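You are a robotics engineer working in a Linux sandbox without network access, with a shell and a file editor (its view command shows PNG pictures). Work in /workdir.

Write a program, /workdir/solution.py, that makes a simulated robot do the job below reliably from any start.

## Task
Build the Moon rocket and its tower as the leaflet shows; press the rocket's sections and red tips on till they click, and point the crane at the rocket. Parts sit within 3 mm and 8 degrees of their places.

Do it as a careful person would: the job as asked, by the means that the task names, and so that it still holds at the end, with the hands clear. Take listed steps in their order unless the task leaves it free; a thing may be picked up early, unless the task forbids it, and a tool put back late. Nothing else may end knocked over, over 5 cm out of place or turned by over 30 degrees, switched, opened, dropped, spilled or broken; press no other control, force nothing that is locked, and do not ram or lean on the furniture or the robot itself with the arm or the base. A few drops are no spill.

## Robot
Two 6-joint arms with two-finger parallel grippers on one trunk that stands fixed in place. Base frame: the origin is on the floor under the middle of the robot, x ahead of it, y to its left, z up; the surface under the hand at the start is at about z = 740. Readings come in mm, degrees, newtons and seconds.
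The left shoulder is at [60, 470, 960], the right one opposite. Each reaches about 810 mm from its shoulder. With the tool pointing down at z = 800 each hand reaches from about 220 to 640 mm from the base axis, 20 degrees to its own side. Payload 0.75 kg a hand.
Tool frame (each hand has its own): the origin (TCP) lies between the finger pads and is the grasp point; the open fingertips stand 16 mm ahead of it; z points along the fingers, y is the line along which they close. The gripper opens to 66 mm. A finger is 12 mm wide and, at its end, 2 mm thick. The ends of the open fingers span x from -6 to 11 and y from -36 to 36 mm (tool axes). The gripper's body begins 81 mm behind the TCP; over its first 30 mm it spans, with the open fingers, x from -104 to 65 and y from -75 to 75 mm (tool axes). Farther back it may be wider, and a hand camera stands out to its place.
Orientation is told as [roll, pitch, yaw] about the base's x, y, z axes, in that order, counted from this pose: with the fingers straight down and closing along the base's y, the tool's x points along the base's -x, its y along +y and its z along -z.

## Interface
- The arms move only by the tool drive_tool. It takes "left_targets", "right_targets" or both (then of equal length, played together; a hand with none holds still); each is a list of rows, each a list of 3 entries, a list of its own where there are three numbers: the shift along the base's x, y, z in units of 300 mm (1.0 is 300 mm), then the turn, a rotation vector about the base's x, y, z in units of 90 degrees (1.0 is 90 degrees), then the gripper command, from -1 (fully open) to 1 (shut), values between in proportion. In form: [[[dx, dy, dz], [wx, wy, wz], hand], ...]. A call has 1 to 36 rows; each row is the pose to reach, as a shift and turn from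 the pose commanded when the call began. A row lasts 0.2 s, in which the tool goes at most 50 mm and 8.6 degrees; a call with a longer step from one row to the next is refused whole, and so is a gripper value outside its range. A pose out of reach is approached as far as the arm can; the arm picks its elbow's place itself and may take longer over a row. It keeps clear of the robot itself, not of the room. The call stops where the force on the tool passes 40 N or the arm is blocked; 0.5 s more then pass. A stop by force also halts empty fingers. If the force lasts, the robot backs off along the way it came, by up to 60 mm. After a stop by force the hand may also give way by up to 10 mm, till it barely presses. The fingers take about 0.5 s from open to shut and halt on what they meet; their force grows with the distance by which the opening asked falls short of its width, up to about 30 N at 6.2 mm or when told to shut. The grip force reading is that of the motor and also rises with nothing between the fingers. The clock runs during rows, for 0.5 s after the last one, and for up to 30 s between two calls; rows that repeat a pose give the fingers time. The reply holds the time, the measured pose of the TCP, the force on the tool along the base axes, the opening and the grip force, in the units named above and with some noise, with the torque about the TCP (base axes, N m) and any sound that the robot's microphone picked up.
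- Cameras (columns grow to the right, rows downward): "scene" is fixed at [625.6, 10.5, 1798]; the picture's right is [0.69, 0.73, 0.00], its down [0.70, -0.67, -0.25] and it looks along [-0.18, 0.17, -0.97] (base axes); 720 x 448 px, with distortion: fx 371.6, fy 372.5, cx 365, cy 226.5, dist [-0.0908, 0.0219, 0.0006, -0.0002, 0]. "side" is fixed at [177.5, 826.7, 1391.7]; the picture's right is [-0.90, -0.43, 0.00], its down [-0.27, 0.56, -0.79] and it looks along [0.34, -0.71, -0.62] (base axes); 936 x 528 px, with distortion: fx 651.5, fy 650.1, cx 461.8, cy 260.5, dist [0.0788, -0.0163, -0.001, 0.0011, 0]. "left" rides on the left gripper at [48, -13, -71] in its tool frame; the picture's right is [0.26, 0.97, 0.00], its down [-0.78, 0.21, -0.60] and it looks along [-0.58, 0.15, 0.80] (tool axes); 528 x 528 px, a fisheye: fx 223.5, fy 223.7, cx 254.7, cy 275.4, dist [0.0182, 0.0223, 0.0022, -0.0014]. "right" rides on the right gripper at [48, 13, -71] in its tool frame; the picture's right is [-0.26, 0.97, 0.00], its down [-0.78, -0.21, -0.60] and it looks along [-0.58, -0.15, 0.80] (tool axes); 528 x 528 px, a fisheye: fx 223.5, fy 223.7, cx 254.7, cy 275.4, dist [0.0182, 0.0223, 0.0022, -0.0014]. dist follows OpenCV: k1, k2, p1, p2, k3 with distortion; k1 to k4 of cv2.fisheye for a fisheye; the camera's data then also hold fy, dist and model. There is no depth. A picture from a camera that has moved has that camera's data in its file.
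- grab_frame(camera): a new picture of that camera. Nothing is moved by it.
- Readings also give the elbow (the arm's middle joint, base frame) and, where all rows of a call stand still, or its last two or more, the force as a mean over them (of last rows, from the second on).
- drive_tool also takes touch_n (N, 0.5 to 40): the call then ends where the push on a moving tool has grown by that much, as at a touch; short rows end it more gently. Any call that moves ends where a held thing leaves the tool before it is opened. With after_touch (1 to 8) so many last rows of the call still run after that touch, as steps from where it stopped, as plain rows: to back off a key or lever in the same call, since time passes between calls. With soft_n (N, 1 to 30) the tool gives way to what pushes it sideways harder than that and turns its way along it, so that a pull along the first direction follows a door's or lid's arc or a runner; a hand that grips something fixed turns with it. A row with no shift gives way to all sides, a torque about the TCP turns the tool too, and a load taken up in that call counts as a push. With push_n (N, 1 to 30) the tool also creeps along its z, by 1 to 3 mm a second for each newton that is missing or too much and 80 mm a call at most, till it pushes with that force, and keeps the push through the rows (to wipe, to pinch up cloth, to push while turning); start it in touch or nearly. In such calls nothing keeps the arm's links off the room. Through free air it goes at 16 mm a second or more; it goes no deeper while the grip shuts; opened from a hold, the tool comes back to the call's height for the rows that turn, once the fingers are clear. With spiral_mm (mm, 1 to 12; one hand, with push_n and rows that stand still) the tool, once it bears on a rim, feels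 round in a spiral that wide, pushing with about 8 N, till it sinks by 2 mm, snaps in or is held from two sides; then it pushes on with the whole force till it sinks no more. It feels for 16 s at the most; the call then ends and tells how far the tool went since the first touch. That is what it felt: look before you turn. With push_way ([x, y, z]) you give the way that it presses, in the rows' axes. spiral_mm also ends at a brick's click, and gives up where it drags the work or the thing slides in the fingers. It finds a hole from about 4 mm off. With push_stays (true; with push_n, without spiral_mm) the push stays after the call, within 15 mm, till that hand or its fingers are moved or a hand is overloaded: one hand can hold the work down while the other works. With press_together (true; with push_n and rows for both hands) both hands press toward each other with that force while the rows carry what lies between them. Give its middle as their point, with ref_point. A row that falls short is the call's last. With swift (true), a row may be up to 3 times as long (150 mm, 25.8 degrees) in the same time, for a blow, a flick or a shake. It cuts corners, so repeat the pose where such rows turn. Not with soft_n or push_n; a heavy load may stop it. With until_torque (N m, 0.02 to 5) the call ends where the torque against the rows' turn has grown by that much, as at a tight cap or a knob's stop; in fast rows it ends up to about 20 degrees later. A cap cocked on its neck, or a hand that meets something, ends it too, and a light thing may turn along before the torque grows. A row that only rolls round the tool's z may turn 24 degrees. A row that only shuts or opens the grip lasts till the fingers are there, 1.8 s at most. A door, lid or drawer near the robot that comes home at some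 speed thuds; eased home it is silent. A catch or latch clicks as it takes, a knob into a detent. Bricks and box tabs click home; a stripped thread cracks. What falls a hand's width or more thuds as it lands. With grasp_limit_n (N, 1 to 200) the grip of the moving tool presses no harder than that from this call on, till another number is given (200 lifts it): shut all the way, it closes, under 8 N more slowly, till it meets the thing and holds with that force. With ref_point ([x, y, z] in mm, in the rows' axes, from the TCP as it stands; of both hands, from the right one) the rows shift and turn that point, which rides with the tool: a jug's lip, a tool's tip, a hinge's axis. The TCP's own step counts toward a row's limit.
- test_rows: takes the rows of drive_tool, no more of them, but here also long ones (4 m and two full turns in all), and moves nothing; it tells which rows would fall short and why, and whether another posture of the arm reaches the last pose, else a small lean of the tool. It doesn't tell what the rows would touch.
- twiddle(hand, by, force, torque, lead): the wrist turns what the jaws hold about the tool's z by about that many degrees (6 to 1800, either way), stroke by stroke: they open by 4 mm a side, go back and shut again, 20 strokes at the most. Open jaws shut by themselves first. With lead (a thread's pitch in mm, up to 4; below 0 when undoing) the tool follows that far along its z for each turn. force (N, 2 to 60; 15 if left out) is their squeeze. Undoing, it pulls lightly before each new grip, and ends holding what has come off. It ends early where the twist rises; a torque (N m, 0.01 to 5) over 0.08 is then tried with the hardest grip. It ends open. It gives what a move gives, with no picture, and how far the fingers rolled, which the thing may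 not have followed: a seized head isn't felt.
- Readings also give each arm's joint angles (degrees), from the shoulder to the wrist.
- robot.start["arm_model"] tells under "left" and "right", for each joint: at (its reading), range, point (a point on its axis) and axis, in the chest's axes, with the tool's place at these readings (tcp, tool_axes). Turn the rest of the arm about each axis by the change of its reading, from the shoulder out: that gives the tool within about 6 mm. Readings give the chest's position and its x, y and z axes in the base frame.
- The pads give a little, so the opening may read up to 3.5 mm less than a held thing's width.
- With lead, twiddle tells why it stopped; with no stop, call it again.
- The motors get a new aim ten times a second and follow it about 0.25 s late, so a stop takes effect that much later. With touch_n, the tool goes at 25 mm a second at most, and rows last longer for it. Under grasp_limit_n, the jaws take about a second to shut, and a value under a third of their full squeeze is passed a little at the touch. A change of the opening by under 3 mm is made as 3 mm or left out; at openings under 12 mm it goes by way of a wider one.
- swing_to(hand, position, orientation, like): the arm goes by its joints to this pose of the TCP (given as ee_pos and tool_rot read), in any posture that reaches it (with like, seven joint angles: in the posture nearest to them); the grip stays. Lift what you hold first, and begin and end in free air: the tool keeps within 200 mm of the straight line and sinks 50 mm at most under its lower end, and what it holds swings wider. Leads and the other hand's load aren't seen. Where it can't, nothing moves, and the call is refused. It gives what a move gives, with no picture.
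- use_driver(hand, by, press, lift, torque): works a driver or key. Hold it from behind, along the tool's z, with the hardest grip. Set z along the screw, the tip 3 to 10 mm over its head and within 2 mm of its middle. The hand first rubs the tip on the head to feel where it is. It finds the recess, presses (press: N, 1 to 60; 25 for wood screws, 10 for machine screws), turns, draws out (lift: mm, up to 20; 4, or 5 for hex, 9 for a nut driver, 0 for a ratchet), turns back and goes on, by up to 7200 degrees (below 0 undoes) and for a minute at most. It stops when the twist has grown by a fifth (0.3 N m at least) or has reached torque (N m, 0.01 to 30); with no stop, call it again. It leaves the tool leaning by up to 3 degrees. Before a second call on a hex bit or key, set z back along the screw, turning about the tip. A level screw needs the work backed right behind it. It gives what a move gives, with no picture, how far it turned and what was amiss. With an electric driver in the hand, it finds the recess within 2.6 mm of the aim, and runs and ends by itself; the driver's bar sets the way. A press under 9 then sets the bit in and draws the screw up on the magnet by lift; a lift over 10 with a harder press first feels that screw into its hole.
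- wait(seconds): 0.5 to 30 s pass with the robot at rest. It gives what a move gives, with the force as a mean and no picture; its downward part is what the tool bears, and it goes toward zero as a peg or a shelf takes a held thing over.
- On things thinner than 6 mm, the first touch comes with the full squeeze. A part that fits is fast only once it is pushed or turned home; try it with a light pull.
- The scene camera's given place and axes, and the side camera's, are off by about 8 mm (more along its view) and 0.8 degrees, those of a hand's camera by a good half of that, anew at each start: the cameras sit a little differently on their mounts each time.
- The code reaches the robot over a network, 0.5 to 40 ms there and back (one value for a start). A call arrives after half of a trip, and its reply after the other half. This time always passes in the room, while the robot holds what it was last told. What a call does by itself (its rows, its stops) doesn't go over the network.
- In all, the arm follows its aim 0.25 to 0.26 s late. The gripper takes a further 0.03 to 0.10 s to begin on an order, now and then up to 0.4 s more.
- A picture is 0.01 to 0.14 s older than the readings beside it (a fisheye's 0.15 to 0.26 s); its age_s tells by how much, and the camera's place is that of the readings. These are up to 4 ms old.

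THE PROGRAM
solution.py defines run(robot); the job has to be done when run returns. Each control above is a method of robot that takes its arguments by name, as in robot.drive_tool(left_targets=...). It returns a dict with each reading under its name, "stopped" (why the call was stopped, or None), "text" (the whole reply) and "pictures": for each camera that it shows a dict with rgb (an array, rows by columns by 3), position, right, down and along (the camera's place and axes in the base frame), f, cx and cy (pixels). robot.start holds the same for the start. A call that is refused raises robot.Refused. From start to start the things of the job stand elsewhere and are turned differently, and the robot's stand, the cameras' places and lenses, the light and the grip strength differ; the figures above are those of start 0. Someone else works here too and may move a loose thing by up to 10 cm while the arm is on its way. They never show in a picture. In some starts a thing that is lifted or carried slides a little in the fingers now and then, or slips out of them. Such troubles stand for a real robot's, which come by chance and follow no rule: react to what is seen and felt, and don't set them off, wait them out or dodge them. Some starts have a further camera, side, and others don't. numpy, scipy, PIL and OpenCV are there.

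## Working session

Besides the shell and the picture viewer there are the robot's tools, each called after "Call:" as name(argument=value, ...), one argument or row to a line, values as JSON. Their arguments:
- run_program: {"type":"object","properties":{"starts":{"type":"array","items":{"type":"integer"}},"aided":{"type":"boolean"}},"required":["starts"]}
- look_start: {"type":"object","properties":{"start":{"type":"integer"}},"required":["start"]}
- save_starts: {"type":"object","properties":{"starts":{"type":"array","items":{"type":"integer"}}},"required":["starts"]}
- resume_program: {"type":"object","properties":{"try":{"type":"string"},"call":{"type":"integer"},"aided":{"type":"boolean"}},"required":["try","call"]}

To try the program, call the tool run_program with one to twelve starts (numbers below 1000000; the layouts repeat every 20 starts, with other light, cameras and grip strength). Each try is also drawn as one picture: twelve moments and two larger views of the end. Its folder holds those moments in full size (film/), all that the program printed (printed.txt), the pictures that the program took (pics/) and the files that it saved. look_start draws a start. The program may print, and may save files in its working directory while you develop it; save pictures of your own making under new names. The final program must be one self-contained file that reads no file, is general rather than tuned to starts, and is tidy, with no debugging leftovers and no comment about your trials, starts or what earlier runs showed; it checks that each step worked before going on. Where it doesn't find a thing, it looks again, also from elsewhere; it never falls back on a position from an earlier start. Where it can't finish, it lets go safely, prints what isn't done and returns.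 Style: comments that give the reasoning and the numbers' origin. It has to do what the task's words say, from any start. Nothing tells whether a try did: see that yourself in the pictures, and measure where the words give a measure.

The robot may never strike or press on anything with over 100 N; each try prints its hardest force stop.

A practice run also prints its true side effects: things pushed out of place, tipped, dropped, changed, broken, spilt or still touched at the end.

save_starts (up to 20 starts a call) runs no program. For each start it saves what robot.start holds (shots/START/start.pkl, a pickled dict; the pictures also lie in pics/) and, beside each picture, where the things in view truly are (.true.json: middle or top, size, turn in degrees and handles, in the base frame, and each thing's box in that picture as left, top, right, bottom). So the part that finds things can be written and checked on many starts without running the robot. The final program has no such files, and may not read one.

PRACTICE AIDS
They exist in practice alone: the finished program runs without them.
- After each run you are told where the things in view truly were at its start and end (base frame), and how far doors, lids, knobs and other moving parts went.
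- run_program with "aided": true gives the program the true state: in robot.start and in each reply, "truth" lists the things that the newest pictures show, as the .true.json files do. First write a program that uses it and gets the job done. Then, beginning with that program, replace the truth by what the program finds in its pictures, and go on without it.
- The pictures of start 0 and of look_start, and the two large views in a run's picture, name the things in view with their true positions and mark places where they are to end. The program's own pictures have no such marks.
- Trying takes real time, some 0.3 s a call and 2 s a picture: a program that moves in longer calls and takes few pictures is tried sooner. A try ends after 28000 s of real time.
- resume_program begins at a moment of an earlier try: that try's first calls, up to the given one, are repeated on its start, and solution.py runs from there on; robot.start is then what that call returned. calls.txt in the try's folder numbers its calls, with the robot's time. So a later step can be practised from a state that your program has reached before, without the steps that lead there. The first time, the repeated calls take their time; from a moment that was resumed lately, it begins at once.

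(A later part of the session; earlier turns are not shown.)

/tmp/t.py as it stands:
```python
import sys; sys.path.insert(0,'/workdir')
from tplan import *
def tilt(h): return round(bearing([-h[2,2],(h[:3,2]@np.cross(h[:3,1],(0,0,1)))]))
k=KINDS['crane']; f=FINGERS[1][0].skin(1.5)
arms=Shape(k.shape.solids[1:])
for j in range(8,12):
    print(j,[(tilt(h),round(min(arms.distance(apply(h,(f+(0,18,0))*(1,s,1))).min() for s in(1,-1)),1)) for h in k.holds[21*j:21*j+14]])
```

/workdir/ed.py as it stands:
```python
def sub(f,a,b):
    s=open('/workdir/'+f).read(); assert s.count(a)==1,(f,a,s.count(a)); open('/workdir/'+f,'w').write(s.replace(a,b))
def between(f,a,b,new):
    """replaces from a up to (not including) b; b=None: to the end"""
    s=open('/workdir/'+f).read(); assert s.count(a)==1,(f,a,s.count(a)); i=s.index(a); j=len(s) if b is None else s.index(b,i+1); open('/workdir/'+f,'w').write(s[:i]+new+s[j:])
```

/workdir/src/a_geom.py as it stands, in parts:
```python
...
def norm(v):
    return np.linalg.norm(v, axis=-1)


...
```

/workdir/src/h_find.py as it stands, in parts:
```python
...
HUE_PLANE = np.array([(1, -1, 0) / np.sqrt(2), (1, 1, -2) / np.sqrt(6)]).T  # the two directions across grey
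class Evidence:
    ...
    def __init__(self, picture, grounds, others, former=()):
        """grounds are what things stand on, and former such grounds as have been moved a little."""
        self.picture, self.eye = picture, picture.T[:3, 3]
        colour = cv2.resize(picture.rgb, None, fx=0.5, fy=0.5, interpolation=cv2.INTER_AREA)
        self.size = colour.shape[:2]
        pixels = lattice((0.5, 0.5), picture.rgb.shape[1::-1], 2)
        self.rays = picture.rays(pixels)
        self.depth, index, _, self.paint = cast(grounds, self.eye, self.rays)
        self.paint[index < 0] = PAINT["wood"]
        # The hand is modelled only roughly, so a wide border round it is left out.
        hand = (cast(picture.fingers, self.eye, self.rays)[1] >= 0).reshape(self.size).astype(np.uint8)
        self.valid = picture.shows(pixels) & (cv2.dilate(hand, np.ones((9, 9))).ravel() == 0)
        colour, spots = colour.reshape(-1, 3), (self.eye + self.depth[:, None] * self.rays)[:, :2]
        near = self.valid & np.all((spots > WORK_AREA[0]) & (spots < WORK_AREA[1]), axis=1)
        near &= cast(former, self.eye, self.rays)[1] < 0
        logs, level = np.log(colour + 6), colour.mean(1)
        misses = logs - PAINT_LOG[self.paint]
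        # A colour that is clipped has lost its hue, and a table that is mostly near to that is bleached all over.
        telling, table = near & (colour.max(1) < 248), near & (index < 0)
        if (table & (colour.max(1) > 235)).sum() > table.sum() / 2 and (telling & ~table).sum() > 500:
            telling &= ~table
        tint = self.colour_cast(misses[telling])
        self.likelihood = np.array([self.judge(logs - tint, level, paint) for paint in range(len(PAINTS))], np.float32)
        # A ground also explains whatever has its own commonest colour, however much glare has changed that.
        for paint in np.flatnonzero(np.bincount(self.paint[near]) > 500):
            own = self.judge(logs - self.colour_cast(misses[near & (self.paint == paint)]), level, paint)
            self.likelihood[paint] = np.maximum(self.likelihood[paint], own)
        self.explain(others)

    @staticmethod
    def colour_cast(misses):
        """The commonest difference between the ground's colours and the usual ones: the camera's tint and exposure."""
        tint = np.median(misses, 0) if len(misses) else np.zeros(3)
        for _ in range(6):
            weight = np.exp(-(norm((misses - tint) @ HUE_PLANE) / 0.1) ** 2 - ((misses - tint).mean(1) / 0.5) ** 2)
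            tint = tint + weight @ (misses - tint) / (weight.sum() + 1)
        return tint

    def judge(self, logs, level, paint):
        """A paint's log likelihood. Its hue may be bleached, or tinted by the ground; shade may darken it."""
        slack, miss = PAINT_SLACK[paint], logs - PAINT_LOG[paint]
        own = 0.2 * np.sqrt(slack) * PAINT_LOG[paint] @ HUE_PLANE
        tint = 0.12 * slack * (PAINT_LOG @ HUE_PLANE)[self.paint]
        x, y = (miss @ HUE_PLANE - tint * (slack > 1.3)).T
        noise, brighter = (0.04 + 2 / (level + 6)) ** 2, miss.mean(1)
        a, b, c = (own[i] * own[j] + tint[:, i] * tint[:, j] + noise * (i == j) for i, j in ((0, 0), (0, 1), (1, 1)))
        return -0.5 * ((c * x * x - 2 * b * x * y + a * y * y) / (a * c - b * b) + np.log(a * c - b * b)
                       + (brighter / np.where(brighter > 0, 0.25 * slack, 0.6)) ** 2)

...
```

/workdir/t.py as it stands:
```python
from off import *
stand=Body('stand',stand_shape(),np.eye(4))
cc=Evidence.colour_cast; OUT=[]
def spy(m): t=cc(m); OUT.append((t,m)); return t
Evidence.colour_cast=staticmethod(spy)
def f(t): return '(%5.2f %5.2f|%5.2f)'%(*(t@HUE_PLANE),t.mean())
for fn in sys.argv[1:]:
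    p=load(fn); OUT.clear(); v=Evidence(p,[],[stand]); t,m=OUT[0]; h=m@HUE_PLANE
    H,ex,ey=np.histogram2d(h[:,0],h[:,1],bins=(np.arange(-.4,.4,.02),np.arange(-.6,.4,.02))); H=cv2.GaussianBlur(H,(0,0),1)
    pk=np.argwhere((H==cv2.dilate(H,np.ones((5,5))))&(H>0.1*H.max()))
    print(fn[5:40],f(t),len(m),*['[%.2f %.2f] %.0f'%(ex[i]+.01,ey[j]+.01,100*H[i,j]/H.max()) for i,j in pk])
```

```bash
cd /workdir; export OMP_NUM_THREADS=1; ls shots | tr '\n' ' '; echo; ls runs | tail -40 | tr '\n' ' '; echo; ls runs/039_start104/pics | head -30 | tr '\n' ' '; cat off.py | head -80; sed -n 1,113p src/c_models.py
```

```text
0 1 10 11 12 13 14 15 16 17 18 19 2 21 22 23 25 26 27 3 4 43 45 48 49 5 50 51 6 60 64 7 70 72 8 9 
027_start22 028_start26 028_start27 028_start43 028_start45 029_start5 030_start5 031_start5 032_start48 032_start49 032_start50 032_start51 033_start60 033_start64 033_start70 033_start72 035_start64 035_start73 035_start74 035_start75 036_start76 036_start77 036_start78 036_start79 037_start80 037_start81 037_start82 037_start85 037_start87 038_start83 038_start86 038_start88 038_start89 038_start90 038_start91 038_start92 039_start103 039_start104 039_start107 039_start108 
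000_left.json 000_left.png 000_right.json 000_right.png 000_scene.json 000_scene.png 000_side.json 000_side.png 007_scene.json 007_scene.png 008_scene.json 008_scene.png 011_left.json 011_left.png 015_right.json 015_right.png 020_left.json 020_left.png 025_right.json 025_right.png 030_left.json 030_left.png 035_right.json 035_right.png 038_scene.json 038_scene.png 039_scene.json 039_scene.png 042_left.json 042_left.png from lib import *
def loadlog(run): return pickle.load(open(f'/workdir/runs/{run}/log.pkl','rb'))
def pic(l): p=Picture(l['pic']); p.T=l['T']; return p
def rect(p,T,x0,x1,z0,z1,s=5,face=True,gamma=.7,grid=10,y=0,plan=False):
    """picture on the plane through T's z axis that faces the camera (or its xz plane)"""
    if face: e=apply(inverse(T),p.T[:3,3]); T=T@turn('z',bearing(e)+90)
    X,Z=np.meshgrid(np.arange(x0,x1,1/s),np.arange(z1,z0,-1/s))
    uv=p.project(apply(T,np.stack([X,Z,X*0+y] if plan else [X,X*0+y,Z],-1))).astype(np.float32)
    im=cv2.remap(p.rgb[...,::-1],uv[...,0],uv[...,1],cv2.INTER_CUBIC); im=(255*np.clip(im/255,0,1)**gamma).astype(np.uint8)
    for x in range(-(-x0//grid)*grid,x1,grid):
        u=int((x-x0)*s); cv2.putText(im,str(x),(u-8,10),0,.35,(0,255,255))
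        for z in range(-(-z0//grid)*grid,z1,grid): cv2.drawMarker(im,(u,int((z1-z)*s)),(255,255,0),0,4)
    for z in range(-(-z0//grid)*grid,z1,grid): cv2.putText(im,str(z),(0,int((z1-z)*s)+3),0,.35,(0,255,255))
    return im
import json
def loadrun(run):
    """log entries with their pictures (matched by the camera's position, in order)"""
    L=pickle.load(open(f'/workdir/runs/{run}/log.pkl','rb'))
    J=[(f,json.load(open(f))) for f in sorted(glob.glob(f'/workdir/runs/{run}/pics/*.json'),key=lambda f:int(f.split('/')[-1].split('_')[0])) if not f.endswith('true.json')]
    J=[(f,j) for f,j in J if 'position' in j and ('left' in f.split('/')[-1] or 'right' in f.split('/')[-1])]; k=0
    for l in L:
        for i in list(range(k,len(J)))+list(range(k)):
            if norm(np.array(J[i][1]['position'])-l['pic']['position'])<.06: l['file']=J[i][0][:-5]+'.png'; k=i; break
        else: l['file']=None
    return L
def getpic(l):
    p=Picture({**l['pic'],'rgb':cv2.imread(l['file'])[...,::-1]}); p.T=l['T']; return p
def shape_of(n): return SHAPES[n] if n in SHAPES else pad_shape() if n=='pad' else tray_shape(n.split()[0])
def scene_of(l):
    B=[Body(n,shape_of(n),T) for n,T,h in l['bodies']]
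    F=[Body('finger',s,l['tool']@shift(0,side*l['width']/2,0)) for side in (-1,1) for s in finger_shapes(side)]
    return B,F
def at(L,call): return min(L,key=lambda l:abs(l['call']-call))
def crop(p,E,body,sup=None,size=420,m=25,plain=False):
    px=p.project(apply(body.T,np.vstack([s.corners for s in body.shape.solids]))); c=(px.min(0)+px.max(0))/2; r=int((px.max(0)-px.min(0)).max()/2+m)
    x0,y0=int(np.clip(c[0]-r,0,max(0,528-2*r))),int(np.clip(c[1]-r,0,max(0,528-2*r))); s=size/(2*r)
    im=cv2.resize((255*(p.rgb[y0:y0+2*r,x0:x0+2*r,::-1]/255)**.8).astype(np.uint8),(size,size),interpolation=cv2.INTER_CUBIC)
    if E is not None and not plain:
        E.place()
        for i,(u,v) in enumerate(E.pixels):
            col=(255,255,0) if sup is None else ((0,255,0) if sup[i]>.15 else (255,0,255))
            if E.weight[i]<1: col=tuple(c*.6 for c in col)
            cv2.circle(im,(int((u-x0+.5)*s*16-8),int((v-y0+.5)*s*16-8)),20,col,-1,cv2.LINE_AA,4)
    return im
def grid(ims,n,f='v/a.png'):
    ims=list(ims); ims+=[ims[0]*0]*(-len(ims)%n)
    cv2.imwrite('/workdir/'+f,np.vstack([np.hstack(ims[i:i+n]) for i in range(0,len(ims),n)]))
def load(f): return Picture({**json.load(open(f[:-4]+'.json')),'rgb':cv2.imread(f)[...,::-1]})
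def gmap(v,n):
    g=v.gain[PAINT[n]].reshape(v.size); return (np.dstack([np.maximum(-g,0)*.6,np.maximum(g,0),np.maximum(g,0)])*255).astype(np.uint8)
def show(L,call,names=None,size=528):
    l=at(L,call); p=getpic(l); B,F=scene_of(l); p.fingers=F
    W=[b for b in B if names is None or any(b.name.startswith(n) for n in names)]
    E=Edges(p,B,W); sup=agreement(E.search(3),np.zeros(len(E.owner)),0.7)[1]
    im=overlay(p,E,sup,s=size/528) if size!=528 else overlay(p,E,sup,s=1)
    cv2.putText(im,str(l['call']),(4,14),0,.5,(0,255,255)); return im
def showc(L,call,name,near=None,size=380,m=25,plain=False,also=()):
    l=at(L,call); p=getpic(l); B,F=scene_of(l); p.fingers=F
    C=[b for b in B if b.name==name]; b=min(C,key=lambda b:norm(b.T[:2,3]-(l['tool'][:2,3] if near is None else near)))
    E=Edges(p,B,[b]+[x for x in B if x.name in also]); sup=agreement(E.search(3),np.zeros(len(E.owner)),0.7)[1] if len(E.owner) else None
    im=crop(p,E,b,sup,size,m,plain); cv2.putText(im,str(l['call']),(4,14),0,.5,(0,255,255)); return im
# ------------------------------------------------------------------ the kit
# Dimensions are measured from pictures of the kit. A part's origin is the middle of its foot.

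TABLE_Z, TRAY_FLOOR, PAD_TOP = 740.0, 4.0, 22.0
WORK_AREA = (200.0, -650.0), (800.0, 650.0)  # the corners of what the arms can reach of the table
ROCKET_X, TOWER_X, BOOSTER_OFFSET = 40.0, -75.0, 44.5  # along the pad's length
FIN_RADIUS = 41.2  # from the rocket's axis to the middle of a fin whose rail is in its slot


def round_peg(z0, z1, radius, bevel=0.8):
    return lathe((z0, radius), (z1 - bevel, radius, "white"), (z1, radius - bevel, "white"))


def square_peg(z0, z1, half, paint, place=np.eye(4)):
    rings = (half, z0), (half, z1 - 1), (half - 1, z1)
    return Hull(apply(place, [(a * r, b * r, z) for a in (-1, 1) for b in (-1, 1) for r, z in rings]), paint)


def pad_shape():
    z = PAD_TOP
    solids = [box(-114, 114, -74.3, 74.3, 0, z, "slate", "grey"), Cone(z, z + 0.02, 36.7, 36.7, "slate", x=ROCKET_X),
              Hull(apply(upright(ROCKET_X, 0, z, 45), box(-9.1, 9.1, -9.1, 9.1, 0, 9.9, "white").corners), "white"),
              box(TOWER_X - 7, TOWER_X + 7, -7, 7, z, z + 11.9, "white")]
    solids += [Cone(z, z + 11.9, 5.9, 5.9, "white", x=ROCKET_X + side * BOOSTER_OFFSET) for side in (-1, 1)]
    lines = [(*circle(ROCKET_X, 0, z, 65.8), YELLOW_LINE)]
    lines += [(*segment((k * 230 / 12, -71, z), (k * 230 / 12, 71, z), 4), DARK_LINE) for k in range(-5, 6)]
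    lines += [(*segment((-111, k * 150 / 8, z), (111, k * 150 / 8, z), 4), DARK_LINE) for k in range(-3, 4)]
    return Shape(solids, lines, doubt=0.25)


def tray_shape(paint):
    solids = [box(-136, 136, -106, 106, 0.6, TRAY_FLOOR, paint)]
    for yaw, (out, along) in zip((0, 90, 180, 270), ((140, 110), (110, 140)) * 2):
        rim = (out - 0.6, 0.5), (out - 0.2, 8.6), (out - 3.5, 8.6), (out - 5, 0.5)
        corners = [(x, side * (along - 11), z) for x, z in rim for side in (-1, 1)]
        solids.append(Hull(apply(turn("z", yaw), corners), paint))
    return Shape(solids, rounded=True, doubt=0.7)


def leaflet_shape():
    """A card that faces its -x and leans back by 22 degrees against a prop."""
    return Shape([Hull([(x, y, z) for y in (-215, 215) for x, z in ((0, 0), (111, 275), (150, 0))], "white")])


def stand_shape():
    """The plate that both arms are bolted to."""
    return Shape([box(-400, 185, -650, 650, 700, 835, "unknown")])


def tail_shape():
    """The four T-slots are drawn as dark inlays."""
    solids = lathe((0, 30.1), (32.2, 30.1, "mirror"), (34.2, 28.1, "mirror", "white")) + round_peg(34.2, 43.1, 12.1)
    profile = (18.4, 0), (30.12, 0), (30.12, 32.2), (28.1, 34.22), (18.4, 34.22)
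    neck = [(x, y, z) for y in (-2.33, 2.33) for x, z in profile]
    for yaw in (0, 90, 180, 270):
        solids += [box(13.8, 18.4, -4.3, 4.3, 33, 34.22, "slot", yaw=yaw), Hull(apply(turn("z", yaw), neck), "slot")]
    return Shape(solids)


def fin_shape():
    profile = (-23.1, 0), (27.1, 0), (27.1, 16.9), (5.2, 33.2), (-23.1, 33.2)
    plate = [(x, y, z) for y in (-1.9, 1.9) for x, z in profile]
    return Shape([Hull(plate, "red"), box(-27.1, -23.1, -3.9, 3.9, 0, 33.2, "red")])


def tower_shape():
    return Shape([box(-13.2, 13.2, -13.2, 13.2, z0, z1, paint)
                  for z0, z1, paint in ((0, 14, "red"), (14, 97.3, "lattice"), (97.3, 100.2, "red"))]
                 + [square_peg(100.2, 112, 6.9, "red")])


def crane_shape():
    return Shape([box(-13, 13, -13, 13, 0, 29.8, "yellow"), box(-29.9, -13, -8.8, 8.8, 14.4, 28.5, "grey"),
                  box(13, 79.3, -4.2, 4.2, 20.4, 29, "yellow")])


def finger_shapes(side):
    """The blade and the knuckle of a finger, from its inner face at the tip; side is the sign of its y."""
    def blade(z):
        back = 16 - z
        return [(x, side * y, z) for x in (7.4 + 0.198 * back, -2.4 - 0.354 * back)
                for y in (0.25 + 0.095 * back, 2.2 + 0.428 * back)]

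    knuckle = [(x, side * y, z) for y in (5.5, 31)
               for x, z in ((19, -37), (29, -43), (31, -53), (26, -63), (22, -85), (-26, -85), (-30, -54), (10, -54))]
    return Shape([Hull(blade(16) + blade(-55), "hand")], rounded=True), Shape([Hull(knuckle, "hand")])


FINGERS = {side: finger_shapes(side) for side in (-1, 1)}
# The outline of the last 12 mm of a blade, seen along the line of closing.
FINGER_END = np.array([(x, 0, z) for points, _ in FINGERS[1][0].solids[0].creases for x, _, z in points if z > 4])
RAIL = Shape([box(-35, 20, -80, 80, -103, -74, "hand")])  # what the fingers slide on
SHAPES = {
    "tail": tail_shape(),
    "fin": fin_shape(),
    "first": Shape(lathe((0, 25.1), (75.7, 25.1, "white"), (80.4, 25.1, "mirror", "white"))
                   + round_peg(80.4, 89.3, 11.9)),
    "booster": Shape(lathe((0, 13), (12.6, 13, "mirror"), (99.1, 13, "white")) + round_peg(99.1, 106.9, 7),
                     [(*circle(0, 0, z, 13), DARK_LINE) for z in (35.6, 59.7, 83.8)]),
    "tip": Shape(lathe((0, 12.9), *((z, r, "red") for z, r in ((7.8, 12.9), (12.7, 12.55), (17.6, 11.5), (22.4, 9.6),
                                                                (26.3, 7.6), (29.7, 5.2), (33.6, 1)))), rounded=True),
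    "ring": Shape(lathe((0, 25.1), (16.2, 25.1, "black", "slate")) + round_peg(16.2, 25.2, 12.1)),
    "second": Shape(lathe((0, 25.1), (8.6, 25.1, "white"), (13.2, 25.1, "orange"), (44.4, 25.1, "white"),
                          (56.6, 17.6, "white")) + round_peg(56.6, 65.4, 9)),
    "third": Shape(lathe((0, 17.5), (7, 17.5, "black"), (28.1, 17.5, "white"), (39.6, 12.6, "white"))
                   + round_peg(39.6, 47.4, 7), [(*circle(0, 0, 25.9, 17.5), DARK_LINE)]),
    "capsule": Shape(lathe((0, 12.5), (17.6, 12.5, "mirror"), (27.3, 7.4, "mirror", "steel"))
                     + round_peg(27.3, 33.9, 3.7, 0.5)),
    "escape": Shape(lathe((0, 7.4), (11.2, 7.4, "orange"))
                    + lathe((11.2, 5.8), (23.9, 5.8, "white"), (32.5, 1.2, "orange"))),
    "tower": tower_shape(),
    "crane": crane_shape(),
}
```

```bash
cd /workdir; export OMP_NUM_THREADS=1; cat lib.py | head -30; cat rs.py; grep -n "PAINT" src/b_solids.py | head -30; sed -n '/^PAINTS/,/^PAINT_SLACK/p' src/b_solids.py
```

```text
import glob,pickle,sys,time
for _f in sorted(glob.glob('/workdir/src/*.py')): exec(compile(open(_f).read(),_f,'exec'))
np.set_printoptions(precision=2,suppress=True,linewidth=200)
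from mont import mont,zoom
def overlay(pic,edges,support=None,s=2,box=None,gamma=.8):
    x0,y0,x1,y1=box or (0,0,pic.rgb.shape[1],pic.rgb.shape[0])
    x0,y0=max(0,int(x0)),max(0,int(y0)); x1,y1=int(x1),int(y1)
    im=zoom(pic.rgb[...,::-1].astype(np.uint8),(x0,y0,x1,y1),s,gamma,0)
    edges.place()
    for i,(u,v) in enumerate(edges.pixels):
        col=(255,255,0) if support is None else ((0,255,0) if support[i]>.15 else (255,0,255))
        if edges.weight[i]<1: col=tuple(c*.6 for c in col)
        cv2.circle(im,(int((u-x0+.5)*s*16-8),int((v-y0+.5)*s*16-8)),int(14 if s<3 else 18),col,-1,cv2.LINE_AA,4)
    return im
"""replays recorded surveys offline: rs.py RUN.."""
from off import *
import truth
V='-v' in sys.argv
def dd(d): return np.r_[d[:3],np.degrees(d[3:])]
class Fake:
    class Refused(Exception): pass
    def __init__(s,run):
        s.n=int(run.split('start')[1]); s.start=pickle.load(open(f'/workdir/shots/{s.n}/start.pkl','rb'))
        F=sorted([f for f in glob.glob(f'/workdir/runs/{run}/pics/*.json') if not f.endswith('true.json') and not f.split('/')[-1].startswith('000')],key=lambda f:int(f.split('/')[-1].split('_')[0]))
        s.scene=[f for f in F if 'scene' in f][0]; s.hand=[f for f in F if 'scene' not in f][:14]
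    def data(s,f): return {**json.load(open(f)),'rgb':cv2.imread(f[:-5]+'.png')[...,::-1]}
    def grab_frame(s,camera): return {'pictures':{camera:s.data(s.scene if camera=='scene' else s.next)}}
class Stop(Exception): pass
class S(Builder):
    def take_command(s,arm): pass
    def park(s,arm): pass
    def travel(s,arm,goal):
        best=(1e9,None)
        for f in s.robot.hand:
            if arm.hand in f.split('/')[-1]:
                j=json.load(open(f)); T=Picture({**j,'rgb':np.zeros((2,2,3))}).read@inverse(arm.given_mount); d=gap(T,goal)
                best=min(best,(norm(d[:3])+200*norm(d[3:]),f))
        if best[0]>70: raise Stop('no such picture %.0f'%best[0])
        s.robot.next=best[1]; s.forget(arm,300)
    def view(s,*a):
        try: return super().view(*a)
        except Stop as e:
            if V: print('   (no picture)')
            return False
    def search(s,names,near): s.missing=list(names)
    def look(s,pic,*a,**k):
        P=[x.T for x in s.landmarks]; T=pic.parent.T; f=super().look(pic,*a,**k)
        if V: print('  look',pic.parent.hand,*['%s %.2f/%d'%(x.name[0],*f.seen(x))+(' MOVED%s'%dd(gap(p,x.T))[[0,1,5]] if norm(gap(p,x.T))>2 else '') for x,p in zip(s.landmarks,P) if f.seen(x)[1]>10],'arm',dd(gap(T,pic.parent.T))[:3],'LOST' if s.lost else '')
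        s.shares+= [(x.name[0],f.seen(x)[0]) for x in s.landmarks if f.seen(x)[1]>150]
        return f
_find=Finder.find
def find(f,views,*a):
    b,sh=_find(f,views,*a)
    if b: b.share=sh
    FOUND.append((f.name,sh)); return b,sh
Finder.find=find
NAMES={'first':'first','second':'second','tail':'tail','tower':'tower','booster':'booster','ring':'ring','third':'third','crane':'crane','fin':'fin','capsule':'capsule'}
def main(run):
    global FOUND; FOUND=[]
    t=time.process_time(); r=Fake(run); b=S(r); b.missing=[]; b.shares=[]
    try: b.survey()
    except Mishap as e: print('MISHAP',e)
    TT=truth.things(r.n); out=[]; errs=[]
    for p in b.loose:
        c=[x for x in TT if p.name in x['name'] and not (p.name=='tower' and ('crane' in x['name'] or 'escape' in x['name']))]
        m=apply(p.T,p.shape.middle if p.name!='crane' else (24.7,0,15))
        e=min([(norm(m[:2]-x['centre'][:2]),tuple(m[:2]-x['centre'][:2])) for x in c])[1] if c else None
        if e is not None: errs.append(e)
        p.e=e
    mean=np.median(errs,0) if errs else 0
    for p in b.loose:
        bad=p.e is not None and norm(np.array(p.e)-mean)>9
        out.append('%s%02.0f%s%s'%(p.name[:3],100*p.share,'L' if lies(p) else '','(BAD %.0f)'%norm(np.array(p.e)-mean) if bad else ''))
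    sh=lambda k:'%s %.2f/%.2f'%(k,np.min([s for n,s in b.shares if n==k] or [0]),np.mean([s for n,s in b.shares if n==k] or [0]))
    print(run,sh('p'),sh('g'),sh('b'),'off',np.round(mean,1),'cpu %.0f'%(time.process_time()-t),'\n   ',*out,'MISSING %s'%[(n,round(s,2)) for n,s in FOUND if n in b.missing and s<b.FOUND] if b.missing else '',flush=True)
    return b
ALL='016_start21 016_start22 016_start23 016_start25 028_start26 028_start27 028_start43 028_start45 032_start48 032_start49 032_start50 032_start51 033_start60 033_start64 033_start70 033_start72'.split()
if __name__=='__main__':
    A=[a for a in sys.argv[1:] if a!='-v']
    for run in (ALL[::2] if A==['a'] else ALL[1::2] if A==['b'] else [r for r in ALL if r[-2:] in A] or A): main(run)
7:PAINTS = {
15:PAINT = {name: index for index, name in enumerate(PAINTS)}
16:PAINT_LOG = np.log(np.array([paint[:3] for paint in PAINTS.values()]) + 6)
17:PAINT_SLACK = np.array([paint[3] for paint in PAINTS.values()], float)
19:HUE_SLACK = 0.1 * PAINT_SLACK + 0.45 * norm(PAINT_LOG - PAINT_LOG.mean(1, keepdims=True))
45:        self.paint, self.top = PAINT[paint], PAINT[top or paint]
93:        self.paints = np.where(self.planes[:, 2] > 0.7, PAINT[top or paint], PAINT[paint])
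171:    paint = np.where(table < 450, PAINT["wood"], PAINT["unknown"])
PAINTS = {
    "wood": (215, 183, 138, 1.3), "green": (110, 145, 112, 1), "blue": (92, 122, 165, 1),
    "grey": (152, 155, 152, 1), "slate": (92, 91, 88, 1.3), "white": (220, 216, 195, 1),
    "black": (45, 44, 42, 2), "red": (165, 62, 46, 2), "orange": (200, 112, 50, 1.5),
    "yellow": (220, 188, 72, 1.3), "steel": (190, 190, 185, 1.5), "mirror": (120, 120, 115, 3),
    "hand": (32, 29, 24, 1.5), "slot": (60, 65, 60, 2), "lattice": (110, 52, 46, 2),
    "unknown": (170, 160, 145, 3),
}
PAINT = {name: index for index, name in enumerate(PAINTS)}
PAINT_LOG = np.log(np.array([paint[:3] for paint in PAINTS.values()]) + 6)
PAINT_SLACK = np.array([paint[3] for paint in PAINTS.values()], float)
```

Call:
save_starts(
  starts=[104,89,200,201,202,203,204,205,206,207,208,209,210,211,212,213,214,215,216,217],
)

```text
shots/104: start.pkl, pics/000_scene.true.json, pics/000_right.true.json, pics/000_left.true.json, pics/000_side.true.json
shots/89: start.pkl, pics/000_scene.true.json, pics/000_right.true.json, pics/000_left.true.json, pics/000_side.true.json
shots/200: start.pkl, pics/000_scene.true.json, pics/000_right.true.json, pics/000_left.true.json, pics/000_side.true.json
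shots/201: start.pkl, pics/000_scene.true.json, pics/000_right.true.json, pics/000_left.true.json, pics/000_side.true.json
shots/202: start.pkl, pics/000_scene.true.json, pics/000_right.true.json, pics/000_left.true.json, pics/000_side.true.json
shots/203: start.pkl, pics/000_scene.true.json, pics/000_right.true.json, pics/000_left.true.json, pics/000_side.true.json
shots/204: start.pkl, pics/000_scene.true.json, pics/000_right.true.json, pics/000_left.true.json, pics/000_side.true.json
shots/205: start.pkl, pics/000_scene.true.json, pics/000_right.true.json, pics/000_left.true.json, pics/000_side.true.json
shots/206: start.pkl, pics/000_scene.true.json, pics/000_right.true.json, pics/000_left.true.json, pics/000_side.true.json
shots/207: start.pkl, pics/000_scene.true.json, pics/000_right.true.json, pics/000_left.true.json, pics/000_side.true.json
shots/208: start.pkl, pics/000_scene.true.json, pics/000_right.true.json, pics/000_left.true.json, pics/000_side.true.json
shots/209: start.pkl, pics/000_scene.true.json, pics/000_right.true.json, pics/000_left.true.json, pics/000_side.true.json
shots/210: start.pkl, pics/000_scene.true.json, pics/000_right.true.json, pics/000_left.true.json, pics/000_side.true.json
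shots/211: start.pkl, pics/000_scene.true.json, pics/000_right.true.json, pics/000_left.true.json, pics/000_side.true.json
shots/212: start.pkl, pics/000_scene.true.json, pics/000_right.true.json, pics/000_left.true.json, pics/000_side.true.json
shots/213: start.pkl, pics/000_scene.true.json, pics/000_right.true.json, pics/000_left.true.json, pics/000_side.true.json
shots/214: start.pkl, pics/000_scene.true.json, pics/000_right.true.json, pics/000_left.true.json, pics/000_side.true.json
shots/215: start.pkl, pics/000_scene.true.json, pics/000_right.true.json, pics/000_left.true.json, pics/000_side.true.json
shots/216: start.pkl, pics/000_scene.true.json, pics/000_right.true.json, pics/000_left.true.json, pics/000_side.true.json
shots/217: start.pkl, pics/000_scene.true.json, pics/000_right.true.json, pics/000_left.true.json, pics/000_side.true.json
```

```bash
cd /workdir; export OMP_NUM_THREADS=1; python t.py runs/039_start104/pics/0{07,08}_scene.png runs/039_start104/pics/0{11_left,15_right,20_left,25_right,30_left,35_right}.png runs/038_start89/pics/00[67]_scene.png shots/2??/pics/000_scene.png 2>&1 | cut -c1-200
python - <<'E'
import cv2,numpy as np,glob
fs=['runs/039_start104/pics/007_scene.png']+sorted(glob.glob('shots/2??/pics/000_scene.png'))[:11]
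ims=[cv2.resize(cv2.imread(f),(480,299)) for f in fs]
cv2.imwrite('v/a.png',np.vstack([np.hstack(ims[i:i+3]) for i in range(0,12,3)]))
E
```

```text
039_start104/pics/007_scene.png (-0.05 -0.17|-0.11) 25334 [-0.23 -0.59] 24 [-0.23 -0.23] 31 [-0.09 -0.27] 39 [-0.05 -0.17] 90 [0.03 0.01] 100
039_start104/pics/008_scene.png (-0.05 -0.17|-0.11) 25322 [-0.23 -0.59] 25 [-0.23 -0.23] 31 [-0.09 -0.27] 38 [-0.05 -0.17] 91 [0.03 0.01] 100
039_start104/pics/011_left.png (-0.07 -0.19|-0.05) 17551 [-0.31 -0.25] 35 [-0.07 -0.19] 100 [0.01 -0.01] 25
039_start104/pics/015_right.png (-0.08 -0.18| 0.09) 26802 [-0.25 -0.59] 12 [-0.09 -0.23] 100 [-0.05 -0.11] 58 [-0.01 -0.03] 76
039_start104/pics/020_left.png (-0.08 -0.20|-0.02) 17372 [-0.31 -0.25] 49 [-0.11 -0.27] 53 [-0.07 -0.19] 100 [0.01 -0.01] 24
039_start104/pics/025_right.png (-0.10 -0.24| 0.14) 20914 [-0.39 -0.27] 11 [-0.09 -0.23] 100 [-0.01 -0.03] 46
039_start104/pics/030_left.png (-0.08 -0.20|-0.04) 18087 [-0.31 -0.25] 45 [-0.11 -0.27] 47 [-0.07 -0.19] 100 [0.01 -0.01] 19
039_start104/pics/035_right.png (-0.09 -0.23| 0.12) 18065 [-0.11 -0.29] 63 [-0.07 -0.21] 100 [0.01 -0.01] 56
038_start89/pics/007_scene.png (-0.11 -0.27|-0.21) 24155 [-0.35 -0.27] 29 [-0.25 -0.59] 13 [-0.11 -0.27] 100 [0.01 -0.01] 98
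/200/pics/000_scene.png (-0.02 -0.03|-0.21) 24508 [-0.13 -0.31] 45 [-0.11 -0.25] 43 [-0.01 -0.01] 100
/201/pics/000_scene.png ( 0.06  0.08|-0.21) 18752 [-0.19 -0.51] 17 [-0.05 -0.19] 42 [0.07 0.09] 100
/202/pics/000_scene.png ( 0.04  0.05|-0.37) 27448 [-0.09 -0.23] 46 [0.03 0.05] 100
/203/pics/000_scene.png ( 0.01  0.03|-0.08) 19391 [-0.27 -0.23] 22 [-0.11 -0.25] 61 [0.01 0.03] 100
/204/pics/000_scene.png ( 0.04  0.05|-0.10) 27042 [-0.25 -0.57] 34 [-0.23 -0.17] 21 [-0.07 -0.19] 47 [-0.03 -0.11] 70 [0.05 0.07] 100
/205/pics/000_scene.png (-0.02 -0.04|-0.11) 34716 [-0.31 -0.29] 23 [-0.13 -0.31] 53 [-0.01 -0.03] 100
/206/pics/000_scene.png ( 0.01 -0.00|-0.11) 25208 [-0.25 -0.59] 21 [-0.25 -0.21] 10 [-0.09 -0.25] 59 [0.01 0.01] 100
/207/pics/000_scene.png (-0.00 -0.04| 0.02) 22889 [-0.31 -0.25] 11 [-0.23 -0.59] 24 [-0.09 -0.27] 44 [0.01 -0.03] 100
/208/pics/000_scene.png ( 0.02  0.02|-0.13) 27243 [-0.33 -0.23] 11 [-0.23 -0.53] 29 [-0.09 -0.23] 81 [0.01 0.01] 100
/209/pics/000_scene.png ( 0.03  0.00|-0.19) 27893 [-0.25 -0.25] 16 [-0.23 -0.59] 13 [-0.07 -0.23] 56 [0.03 -0.01] 100
/210/pics/000_scene.png ( 0.01  0.01|-0.05) 24755 [-0.33 -0.21] 10 [-0.21 -0.51] 25 [-0.09 -0.23] 78 [0.01 0.01] 100
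/211/pics/000_scene.png ( 0.02  0.01|-0.03) 28739 [-0.27 -0.21] 16 [-0.25 -0.59] 25 [-0.09 -0.23] 36 [-0.05 -0.15] 18 [0.03 0.03] 100
/212/pics/000_scene.png ( 0.03  0.03|-0.12) 23117 [-0.21 -0.51] 20 [-0.07 -0.21] 37 [0.03 0.03] 100
/213/pics/000_scene.png ( 0.03  0.02|-0.07) 22642 [-0.23 -0.55] 24 [-0.09 -0.25] 56 [0.03 0.01] 100
/214/pics/000_scene.png ( 0.05  0.03|-0.20) 36738 [-0.29 -0.21] 12 [-0.23 -0.59] 30 [-0.07 -0.21] 52 [0.05 0.03] 100
/215/pics/000_scene.png (-0.10 -0.21|-0.07) 25577 [-0.27 -0.59] 35 [-0.27 -0.21] 35 [-0.09 -0.21] 78 [0.03 0.07] 100
/216/pics/000_scene.png (-0.04 -0.08|-0.08) 29782 [-0.31 -0.31] 13 [-0.13 -0.29] 31 [-0.03 -0.07] 100
/217/pics/000_scene.png (-0.01 -0.03|-0.26) 23067 [-0.29 -0.27] 14 [-0.11 -0.25] 37 [-0.01 -0.03] 100
```

View /workdir/v/a.png

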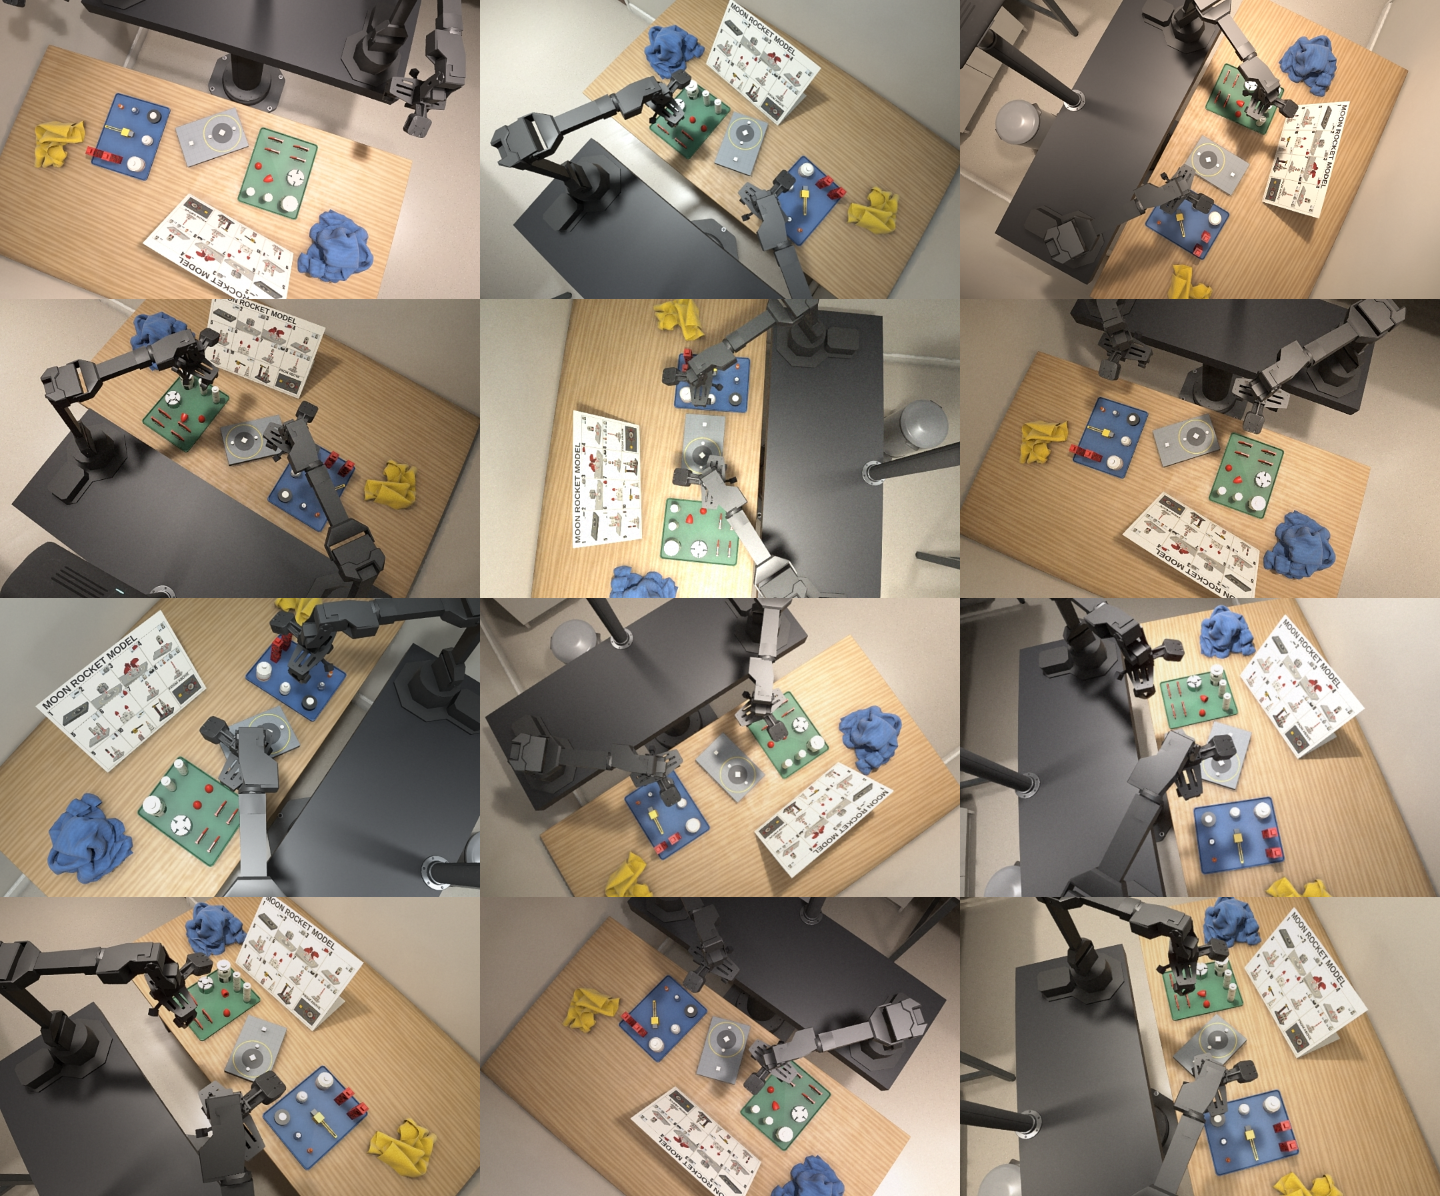

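```bash
cd /workdir; export OMP_NUM_THREADS=1; cp -r src old/src_039; python - <<'E'
from ed import *
f='src/h_find.py'
sub(f,'''        tint = self.colour_cast(misses[telling])
''','''        # Floor and leaflet can outweigh the table, but they are 0.15 or more off its hue, and a camera's tint 0.1 at most.
        tint = self.commonest(misses[telling], from_grey=True)
''')
sub(f,'''self.colour_cast(misses[near & (self.paint == paint)])''','''self.commonest(misses[near & (self.paint == paint)])''')
between(f,'''    def colour_cast(misses):''','''    def judge''','''    def commonest(misses, from_grey=False):
        """The peak among differences of colour that is nearest to their median, or to a grey as bright as that."""
        tint = np.median(misses, 0) if len(misses) else np.zeros(3)
        tint = np.full(3, tint.mean()) if from_grey else tint
        for width in (0.1, 0.1, 0.08, 0.08, 0.07, 0.07):
            weight = np.exp(-(norm((misses - tint) @ HUE_PLANE) / width) ** 2 - ((misses - tint).mean(1) / 0.5) ** 2)
            tint = tint + weight @ (misses - tint) / (weight.sum() + 1)
        return tint

''')
E
sed -n 25,50p src/h_find.py; cat ed.py
sed -i 's/cc=Evidence.colour_cast/cc=Evidence.commonest/; s/def spy(m): t=cc(m)/def spy(m,**k): t=cc(m,**k)/; s/Evidence.colour_cast=/Evidence.commonest=/' t.py
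python t.py runs/039_start104/pics/0{07,08}_scene.png runs/039_start104/pics/0{11_left,15_right,20_left,25_right,30_left,35_right}.png runs/038_start89/pics/00[67]_scene.png shots/2??/pics/000_scene.png 2>&1 | cut -c1-200
```

```text
        misses = logs - PAINT_LOG[self.paint]
        # A colour that is clipped has lost its hue, and a table that is mostly near to that is bleached all over.
        telling, table = near & (colour.max(1) < 248), near & (index < 0)
        if (table & (colour.max(1) > 235)).sum() > table.sum() / 2 and (telling & ~table).sum() > 500:
            telling &= ~table
        # Floor and leaflet can outweigh the table, but they are 0.15 or more off its hue, and a camera's tint 0.1 at most.
        tint = self.commonest(misses[telling], from_grey=True)
        self.likelihood = np.array([self.judge(logs - tint, level, paint) for paint in range(len(PAINTS))], np.float32)
        # A ground also explains whatever has its own commonest colour, however much glare has changed that.
        for paint in np.flatnonzero(np.bincount(self.paint[near]) > 500):
            own = self.judge(logs - self.commonest(misses[near & (self.paint == paint)]), level, paint)
            self.likelihood[paint] = np.maximum(self.likelihood[paint], own)
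        self.explain(others)

    @staticmethod
    def commonest(misses, from_grey=False):
        """The peak among differences of colour that is nearest to their median, or to a grey as bright as that."""
        tint = np.median(misses, 0) if len(misses) else np.zeros(3)
        tint = np.full(3, tint.mean()) if from_grey else tint
        for width in (0.1, 0.1, 0.08, 0.08, 0.07, 0.07):
            weight = np.exp(-(norm((misses - tint) @ HUE_PLANE) / width) ** 2 - ((misses - tint).mean(1) / 0.5) ** 2)
            tint = tint + weight @ (misses - tint) / (weight.sum() + 1)
        return tint

    def judge(self, logs, level, paint):
        """A paint's log likelihood. Its hue may be bleached, or tinted by the ground; shade may darken it."""
def sub(f,a,b):
    s=open('/workdir/'+f).read(); assert s.count(a)==1,(f,a,s.count(a)); open('/workdir/'+f,'w').write(s.replace(a,b))
def between(f,a,b,new):
    """replaces from a up to (not including) b; b=None: to the end"""
    s=open('/workdir/'+f).read(); assert s.count(a)==1,(f,a,s.count(a)); i=s.index(a); j=len(s) if b is None else s.index(b,i+1); open('/workdir/'+f,'w').write(s[:i]+new+s[j:])
039_start104/pics/007_scene.png ( 0.03  0.01|-0.03) 25334 [-0.23 -0.59] 24 [-0.23 -0.23] 31 [-0.09 -0.27] 39 [-0.05 -0.17] 90 [0.03 0.01] 100
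039_start104/pics/008_scene.png ( 0.03  0.01|-0.03) 25322 [-0.23 -0.59] 25 [-0.23 -0.23] 31 [-0.09 -0.27] 38 [-0.05 -0.17] 91 [0.03 0.01] 100
039_start104/pics/011_left.png ( 0.01 -0.02|-0.14) 17551 [-0.31 -0.25] 35 [-0.07 -0.19] 100 [0.01 -0.01] 25
039_start104/pics/015_right.png (-0.02 -0.04| 0.02) 26802 [-0.25 -0.59] 12 [-0.09 -0.23] 100 [-0.05 -0.11] 58 [-0.01 -0.03] 76
039_start104/pics/020_left.png (-0.01 -0.04|-0.10) 17372 [-0.31 -0.25] 49 [-0.11 -0.27] 53 [-0.07 -0.19] 100 [0.01 -0.01] 24
039_start104/pics/025_right.png (-0.02 -0.05| 0.02) 20914 [-0.39 -0.27] 11 [-0.09 -0.23] 100 [-0.01 -0.03] 46
039_start104/pics/030_left.png (-0.07 -0.18|-0.04) 18087 [-0.31 -0.25] 45 [-0.11 -0.27] 47 [-0.07 -0.19] 100 [0.01 -0.01] 19
039_start104/pics/035_right.png (-0.00 -0.02|-0.01) 18065 [-0.11 -0.29] 63 [-0.07 -0.21] 100 [0.01 -0.01] 56
038_start89/pics/007_scene.png ( 0.00 -0.01| 0.03) 24155 [-0.35 -0.27] 29 [-0.25 -0.59] 13 [-0.11 -0.27] 100 [0.01 -0.01] 98
/200/pics/000_scene.png (-0.01 -0.03|-0.22) 24508 [-0.13 -0.31] 45 [-0.11 -0.25] 43 [-0.01 -0.01] 100
/201/pics/000_scene.png ( 0.06  0.08|-0.21) 18752 [-0.19 -0.51] 17 [-0.05 -0.19] 42 [0.07 0.09] 100
/202/pics/000_scene.png ( 0.04  0.06|-0.38) 27448 [-0.09 -0.23] 46 [0.03 0.05] 100
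/203/pics/000_scene.png ( 0.01  0.03|-0.08) 19391 [-0.27 -0.23] 22 [-0.11 -0.25] 61 [0.01 0.03] 100
/204/pics/000_scene.png ( 0.04  0.06|-0.10) 27042 [-0.25 -0.57] 34 [-0.23 -0.17] 21 [-0.07 -0.19] 47 [-0.03 -0.11] 70 [0.05 0.07] 100
/205/pics/000_scene.png (-0.01 -0.03|-0.12) 34716 [-0.31 -0.29] 23 [-0.13 -0.31] 53 [-0.01 -0.03] 100
/206/pics/000_scene.png ( 0.01  0.00|-0.11) 25208 [-0.25 -0.59] 21 [-0.25 -0.21] 10 [-0.09 -0.25] 59 [0.01 0.01] 100
/207/pics/000_scene.png ( 0.00 -0.03| 0.02) 22889 [-0.31 -0.25] 11 [-0.23 -0.59] 24 [-0.09 -0.27] 44 [0.01 -0.03] 100
/208/pics/000_scene.png ( 0.02  0.02|-0.12) 27243 [-0.33 -0.23] 11 [-0.23 -0.53] 29 [-0.09 -0.23] 81 [0.01 0.01] 100
/209/pics/000_scene.png ( 0.03  0.00|-0.19) 27893 [-0.25 -0.25] 16 [-0.23 -0.59] 13 [-0.07 -0.23] 56 [0.03 -0.01] 100
/210/pics/000_scene.png ( 0.01  0.02|-0.05) 24755 [-0.33 -0.21] 10 [-0.21 -0.51] 25 [-0.09 -0.23] 78 [0.01 0.01] 100
/211/pics/000_scene.png ( 0.02  0.02|-0.03) 28739 [-0.27 -0.21] 16 [-0.25 -0.59] 25 [-0.09 -0.23] 36 [-0.05 -0.15] 18 [0.03 0.03] 100
/212/pics/000_scene.png ( 0.03  0.04|-0.12) 23117 [-0.21 -0.51] 20 [-0.07 -0.21] 37 [0.03 0.03] 100
/213/pics/000_scene.png ( 0.03  0.02|-0.07) 22642 [-0.23 -0.55] 24 [-0.09 -0.25] 56 [0.03 0.01] 100
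/214/pics/000_scene.png ( 0.05  0.02|-0.18) 36738 [-0.29 -0.21] 12 [-0.23 -0.59] 30 [-0.07 -0.21] 52 [0.05 0.03] 100
/215/pics/000_scene.png ( 0.02  0.06|-0.07) 25577 [-0.27 -0.59] 35 [-0.27 -0.21] 35 [-0.09 -0.21] 78 [0.03 0.07] 100
/216/pics/000_scene.png (-0.04 -0.07|-0.09) 29782 [-0.31 -0.31] 13 [-0.13 -0.29] 31 [-0.03 -0.07] 100
/217/pics/000_scene.png (-0.01 -0.03|-0.25) 23067 [-0.29 -0.27] 14 [-0.11 -0.25] 37 [-0.01 -0.03] 100
```

```bash
cd /workdir; export OMP_NUM_THREADS=1; python - <<'E'
from ed import *
f='src/h_find.py'
sub(f,'''        for width in (0.1, 0.1, 0.08, 0.08, 0.07, 0.07):
            weight = np.exp(-(norm((misses - tint) @ HUE_PLANE) / width) ** 2''','''        for _ in range(8):
            weight = np.exp(-(norm((misses - tint) @ HUE_PLANE) / 0.065) ** 2''')
sub(f,'''        # Floor and leaflet can outweigh the table, but they are 0.15 or more off its hue, and a camera's tint 0.1 at most.
''','''        # Floor and leaflet may outweigh the table, but their hues are twice as far from it as any camera's tint.
''')
E
python t.py runs/039_start104/pics/0{07_scene,11_left,15_right,20_left,25_right,30_left,35_right}.png  shots/2{01,04,15,16}/pics/000_scene.png 2>&1 | cut -c1-200; cat truth.py; cat shots/104/pics/000_scene.true.json | head -c 1500
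```

```text
039_start104/pics/007_scene.png ( 0.03  0.01|-0.03) 25334 [-0.23 -0.59] 24 [-0.23 -0.23] 31 [-0.09 -0.27] 39 [-0.05 -0.17] 90 [0.03 0.01] 100
039_start104/pics/011_left.png ( 0.01 -0.01|-0.13) 17551 [-0.31 -0.25] 35 [-0.07 -0.19] 100 [0.01 -0.01] 25
039_start104/pics/015_right.png (-0.01 -0.03|-0.00) 26802 [-0.25 -0.59] 12 [-0.09 -0.23] 100 [-0.05 -0.11] 58 [-0.01 -0.03] 76
039_start104/pics/020_left.png ( 0.01 -0.01|-0.10) 17372 [-0.31 -0.25] 49 [-0.11 -0.27] 53 [-0.07 -0.19] 100 [0.01 -0.01] 24
039_start104/pics/025_right.png (-0.02 -0.05| 0.01) 20914 [-0.39 -0.27] 11 [-0.09 -0.23] 100 [-0.01 -0.03] 46
039_start104/pics/030_left.png ( 0.00 -0.03|-0.15) 18087 [-0.31 -0.25] 45 [-0.11 -0.27] 47 [-0.07 -0.19] 100 [0.01 -0.01] 19
039_start104/pics/035_right.png (-0.00 -0.02|-0.01) 18065 [-0.11 -0.29] 63 [-0.07 -0.21] 100 [0.01 -0.01] 56
/201/pics/000_scene.png ( 0.06  0.09|-0.21) 18752 [-0.19 -0.51] 17 [-0.05 -0.19] 42 [0.07 0.09] 100
/204/pics/000_scene.png ( 0.04  0.06|-0.10) 27042 [-0.25 -0.57] 34 [-0.23 -0.17] 21 [-0.07 -0.19] 47 [-0.03 -0.11] 70 [0.05 0.07] 100
/215/pics/000_scene.png ( 0.02  0.06|-0.07) 25577 [-0.27 -0.59] 35 [-0.27 -0.21] 35 [-0.09 -0.21] 78 [0.03 0.07] 100
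/216/pics/000_scene.png (-0.04 -0.07|-0.09) 29782 [-0.31 -0.31] 13 [-0.13 -0.29] 31 [-0.03 -0.07] 100
import json,glob
def things(i):
    T={}
    for f in glob.glob(f'/workdir/shots/{i}/pics/*.true.json'):
        for t in json.load(open(f))['things']:
            T[(t['name'],tuple(t['centre']))]=t
    return [T[k] for k in sorted(T)]
{"time_s": 0.0, "things": [{"name": "launch pad", "centre": [494.0, 20.0, 758.0], "size": [230.0, 150.0, 36.0], "yaw": 127.0, "tilt": 0, "foot_top_z": [740.0, 776.0], "box": [263, 160, 374, 251]}, {"name": "tail section", "centre": [540.0, 345.0, 765.0], "size": [60.0, 60.0, 43.0], "yaw": -90.0, "tilt": 0, "foot_top_z": [744.0, 787.0], "box": [429, 253, 457, 279]}, {"name": "red tail fin", "centre": [432.0, 334.0, 761.0], "size": [54.0, 8.0, 33.0], "yaw": -90.0, "tilt": 0, "foot_top_z": [744.0, 777.0], "box": [440, 217, 464, 227]}, {"name": "red tail fin", "centre": [432.0, 239.0, 761.0], "size": [54.0, 8.0, 33.0], "yaw": -90.0, "tilt": 0, "foot_top_z": [744.0, 777.0], "box": [402, 204, 426, 215]}, {"name": "red tail fin", "centre": [474.0, 334.0, 761.0], "size": [54.0, 8.0, 33.0], "yaw": -90.0, "tilt": 0, "foot_top_z": [744.0, 777.0], "box": [434, 234, 459, 244]}, {"name": "red tail fin", "centre": [474.0, 239.0, 761.0], "size": [54.0, 8.0, 33.0], "yaw": -90.0, "tilt": 0, "foot_top_z": [744.0, 777.0], "box": [397, 221, 420, 232]}, {"name": "strap-on booster", "centre": [635.0, 270.0, 797.0], "size": [26.0, 26.0, 106.0], "yaw": -90.0, "tilt": 0, "foot_top_z": [744.0, 850.0], "box": [394, 290, 409, 302]}, {"name": "tower section", "centre": [677.0, -278.0, 800.0], "size": [27.0, 27.0, 112.0], "yaw": -88.0, "tilt": 0, "foot_top_z": [744.0, 856.0], "box": [152, 227, 185, 246]}, {"name": "strap-on booster", "centre": [635.0, 210.0, 797.0], "size":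 [26.0, 26.0, 106.0], "yaw": -90.
```

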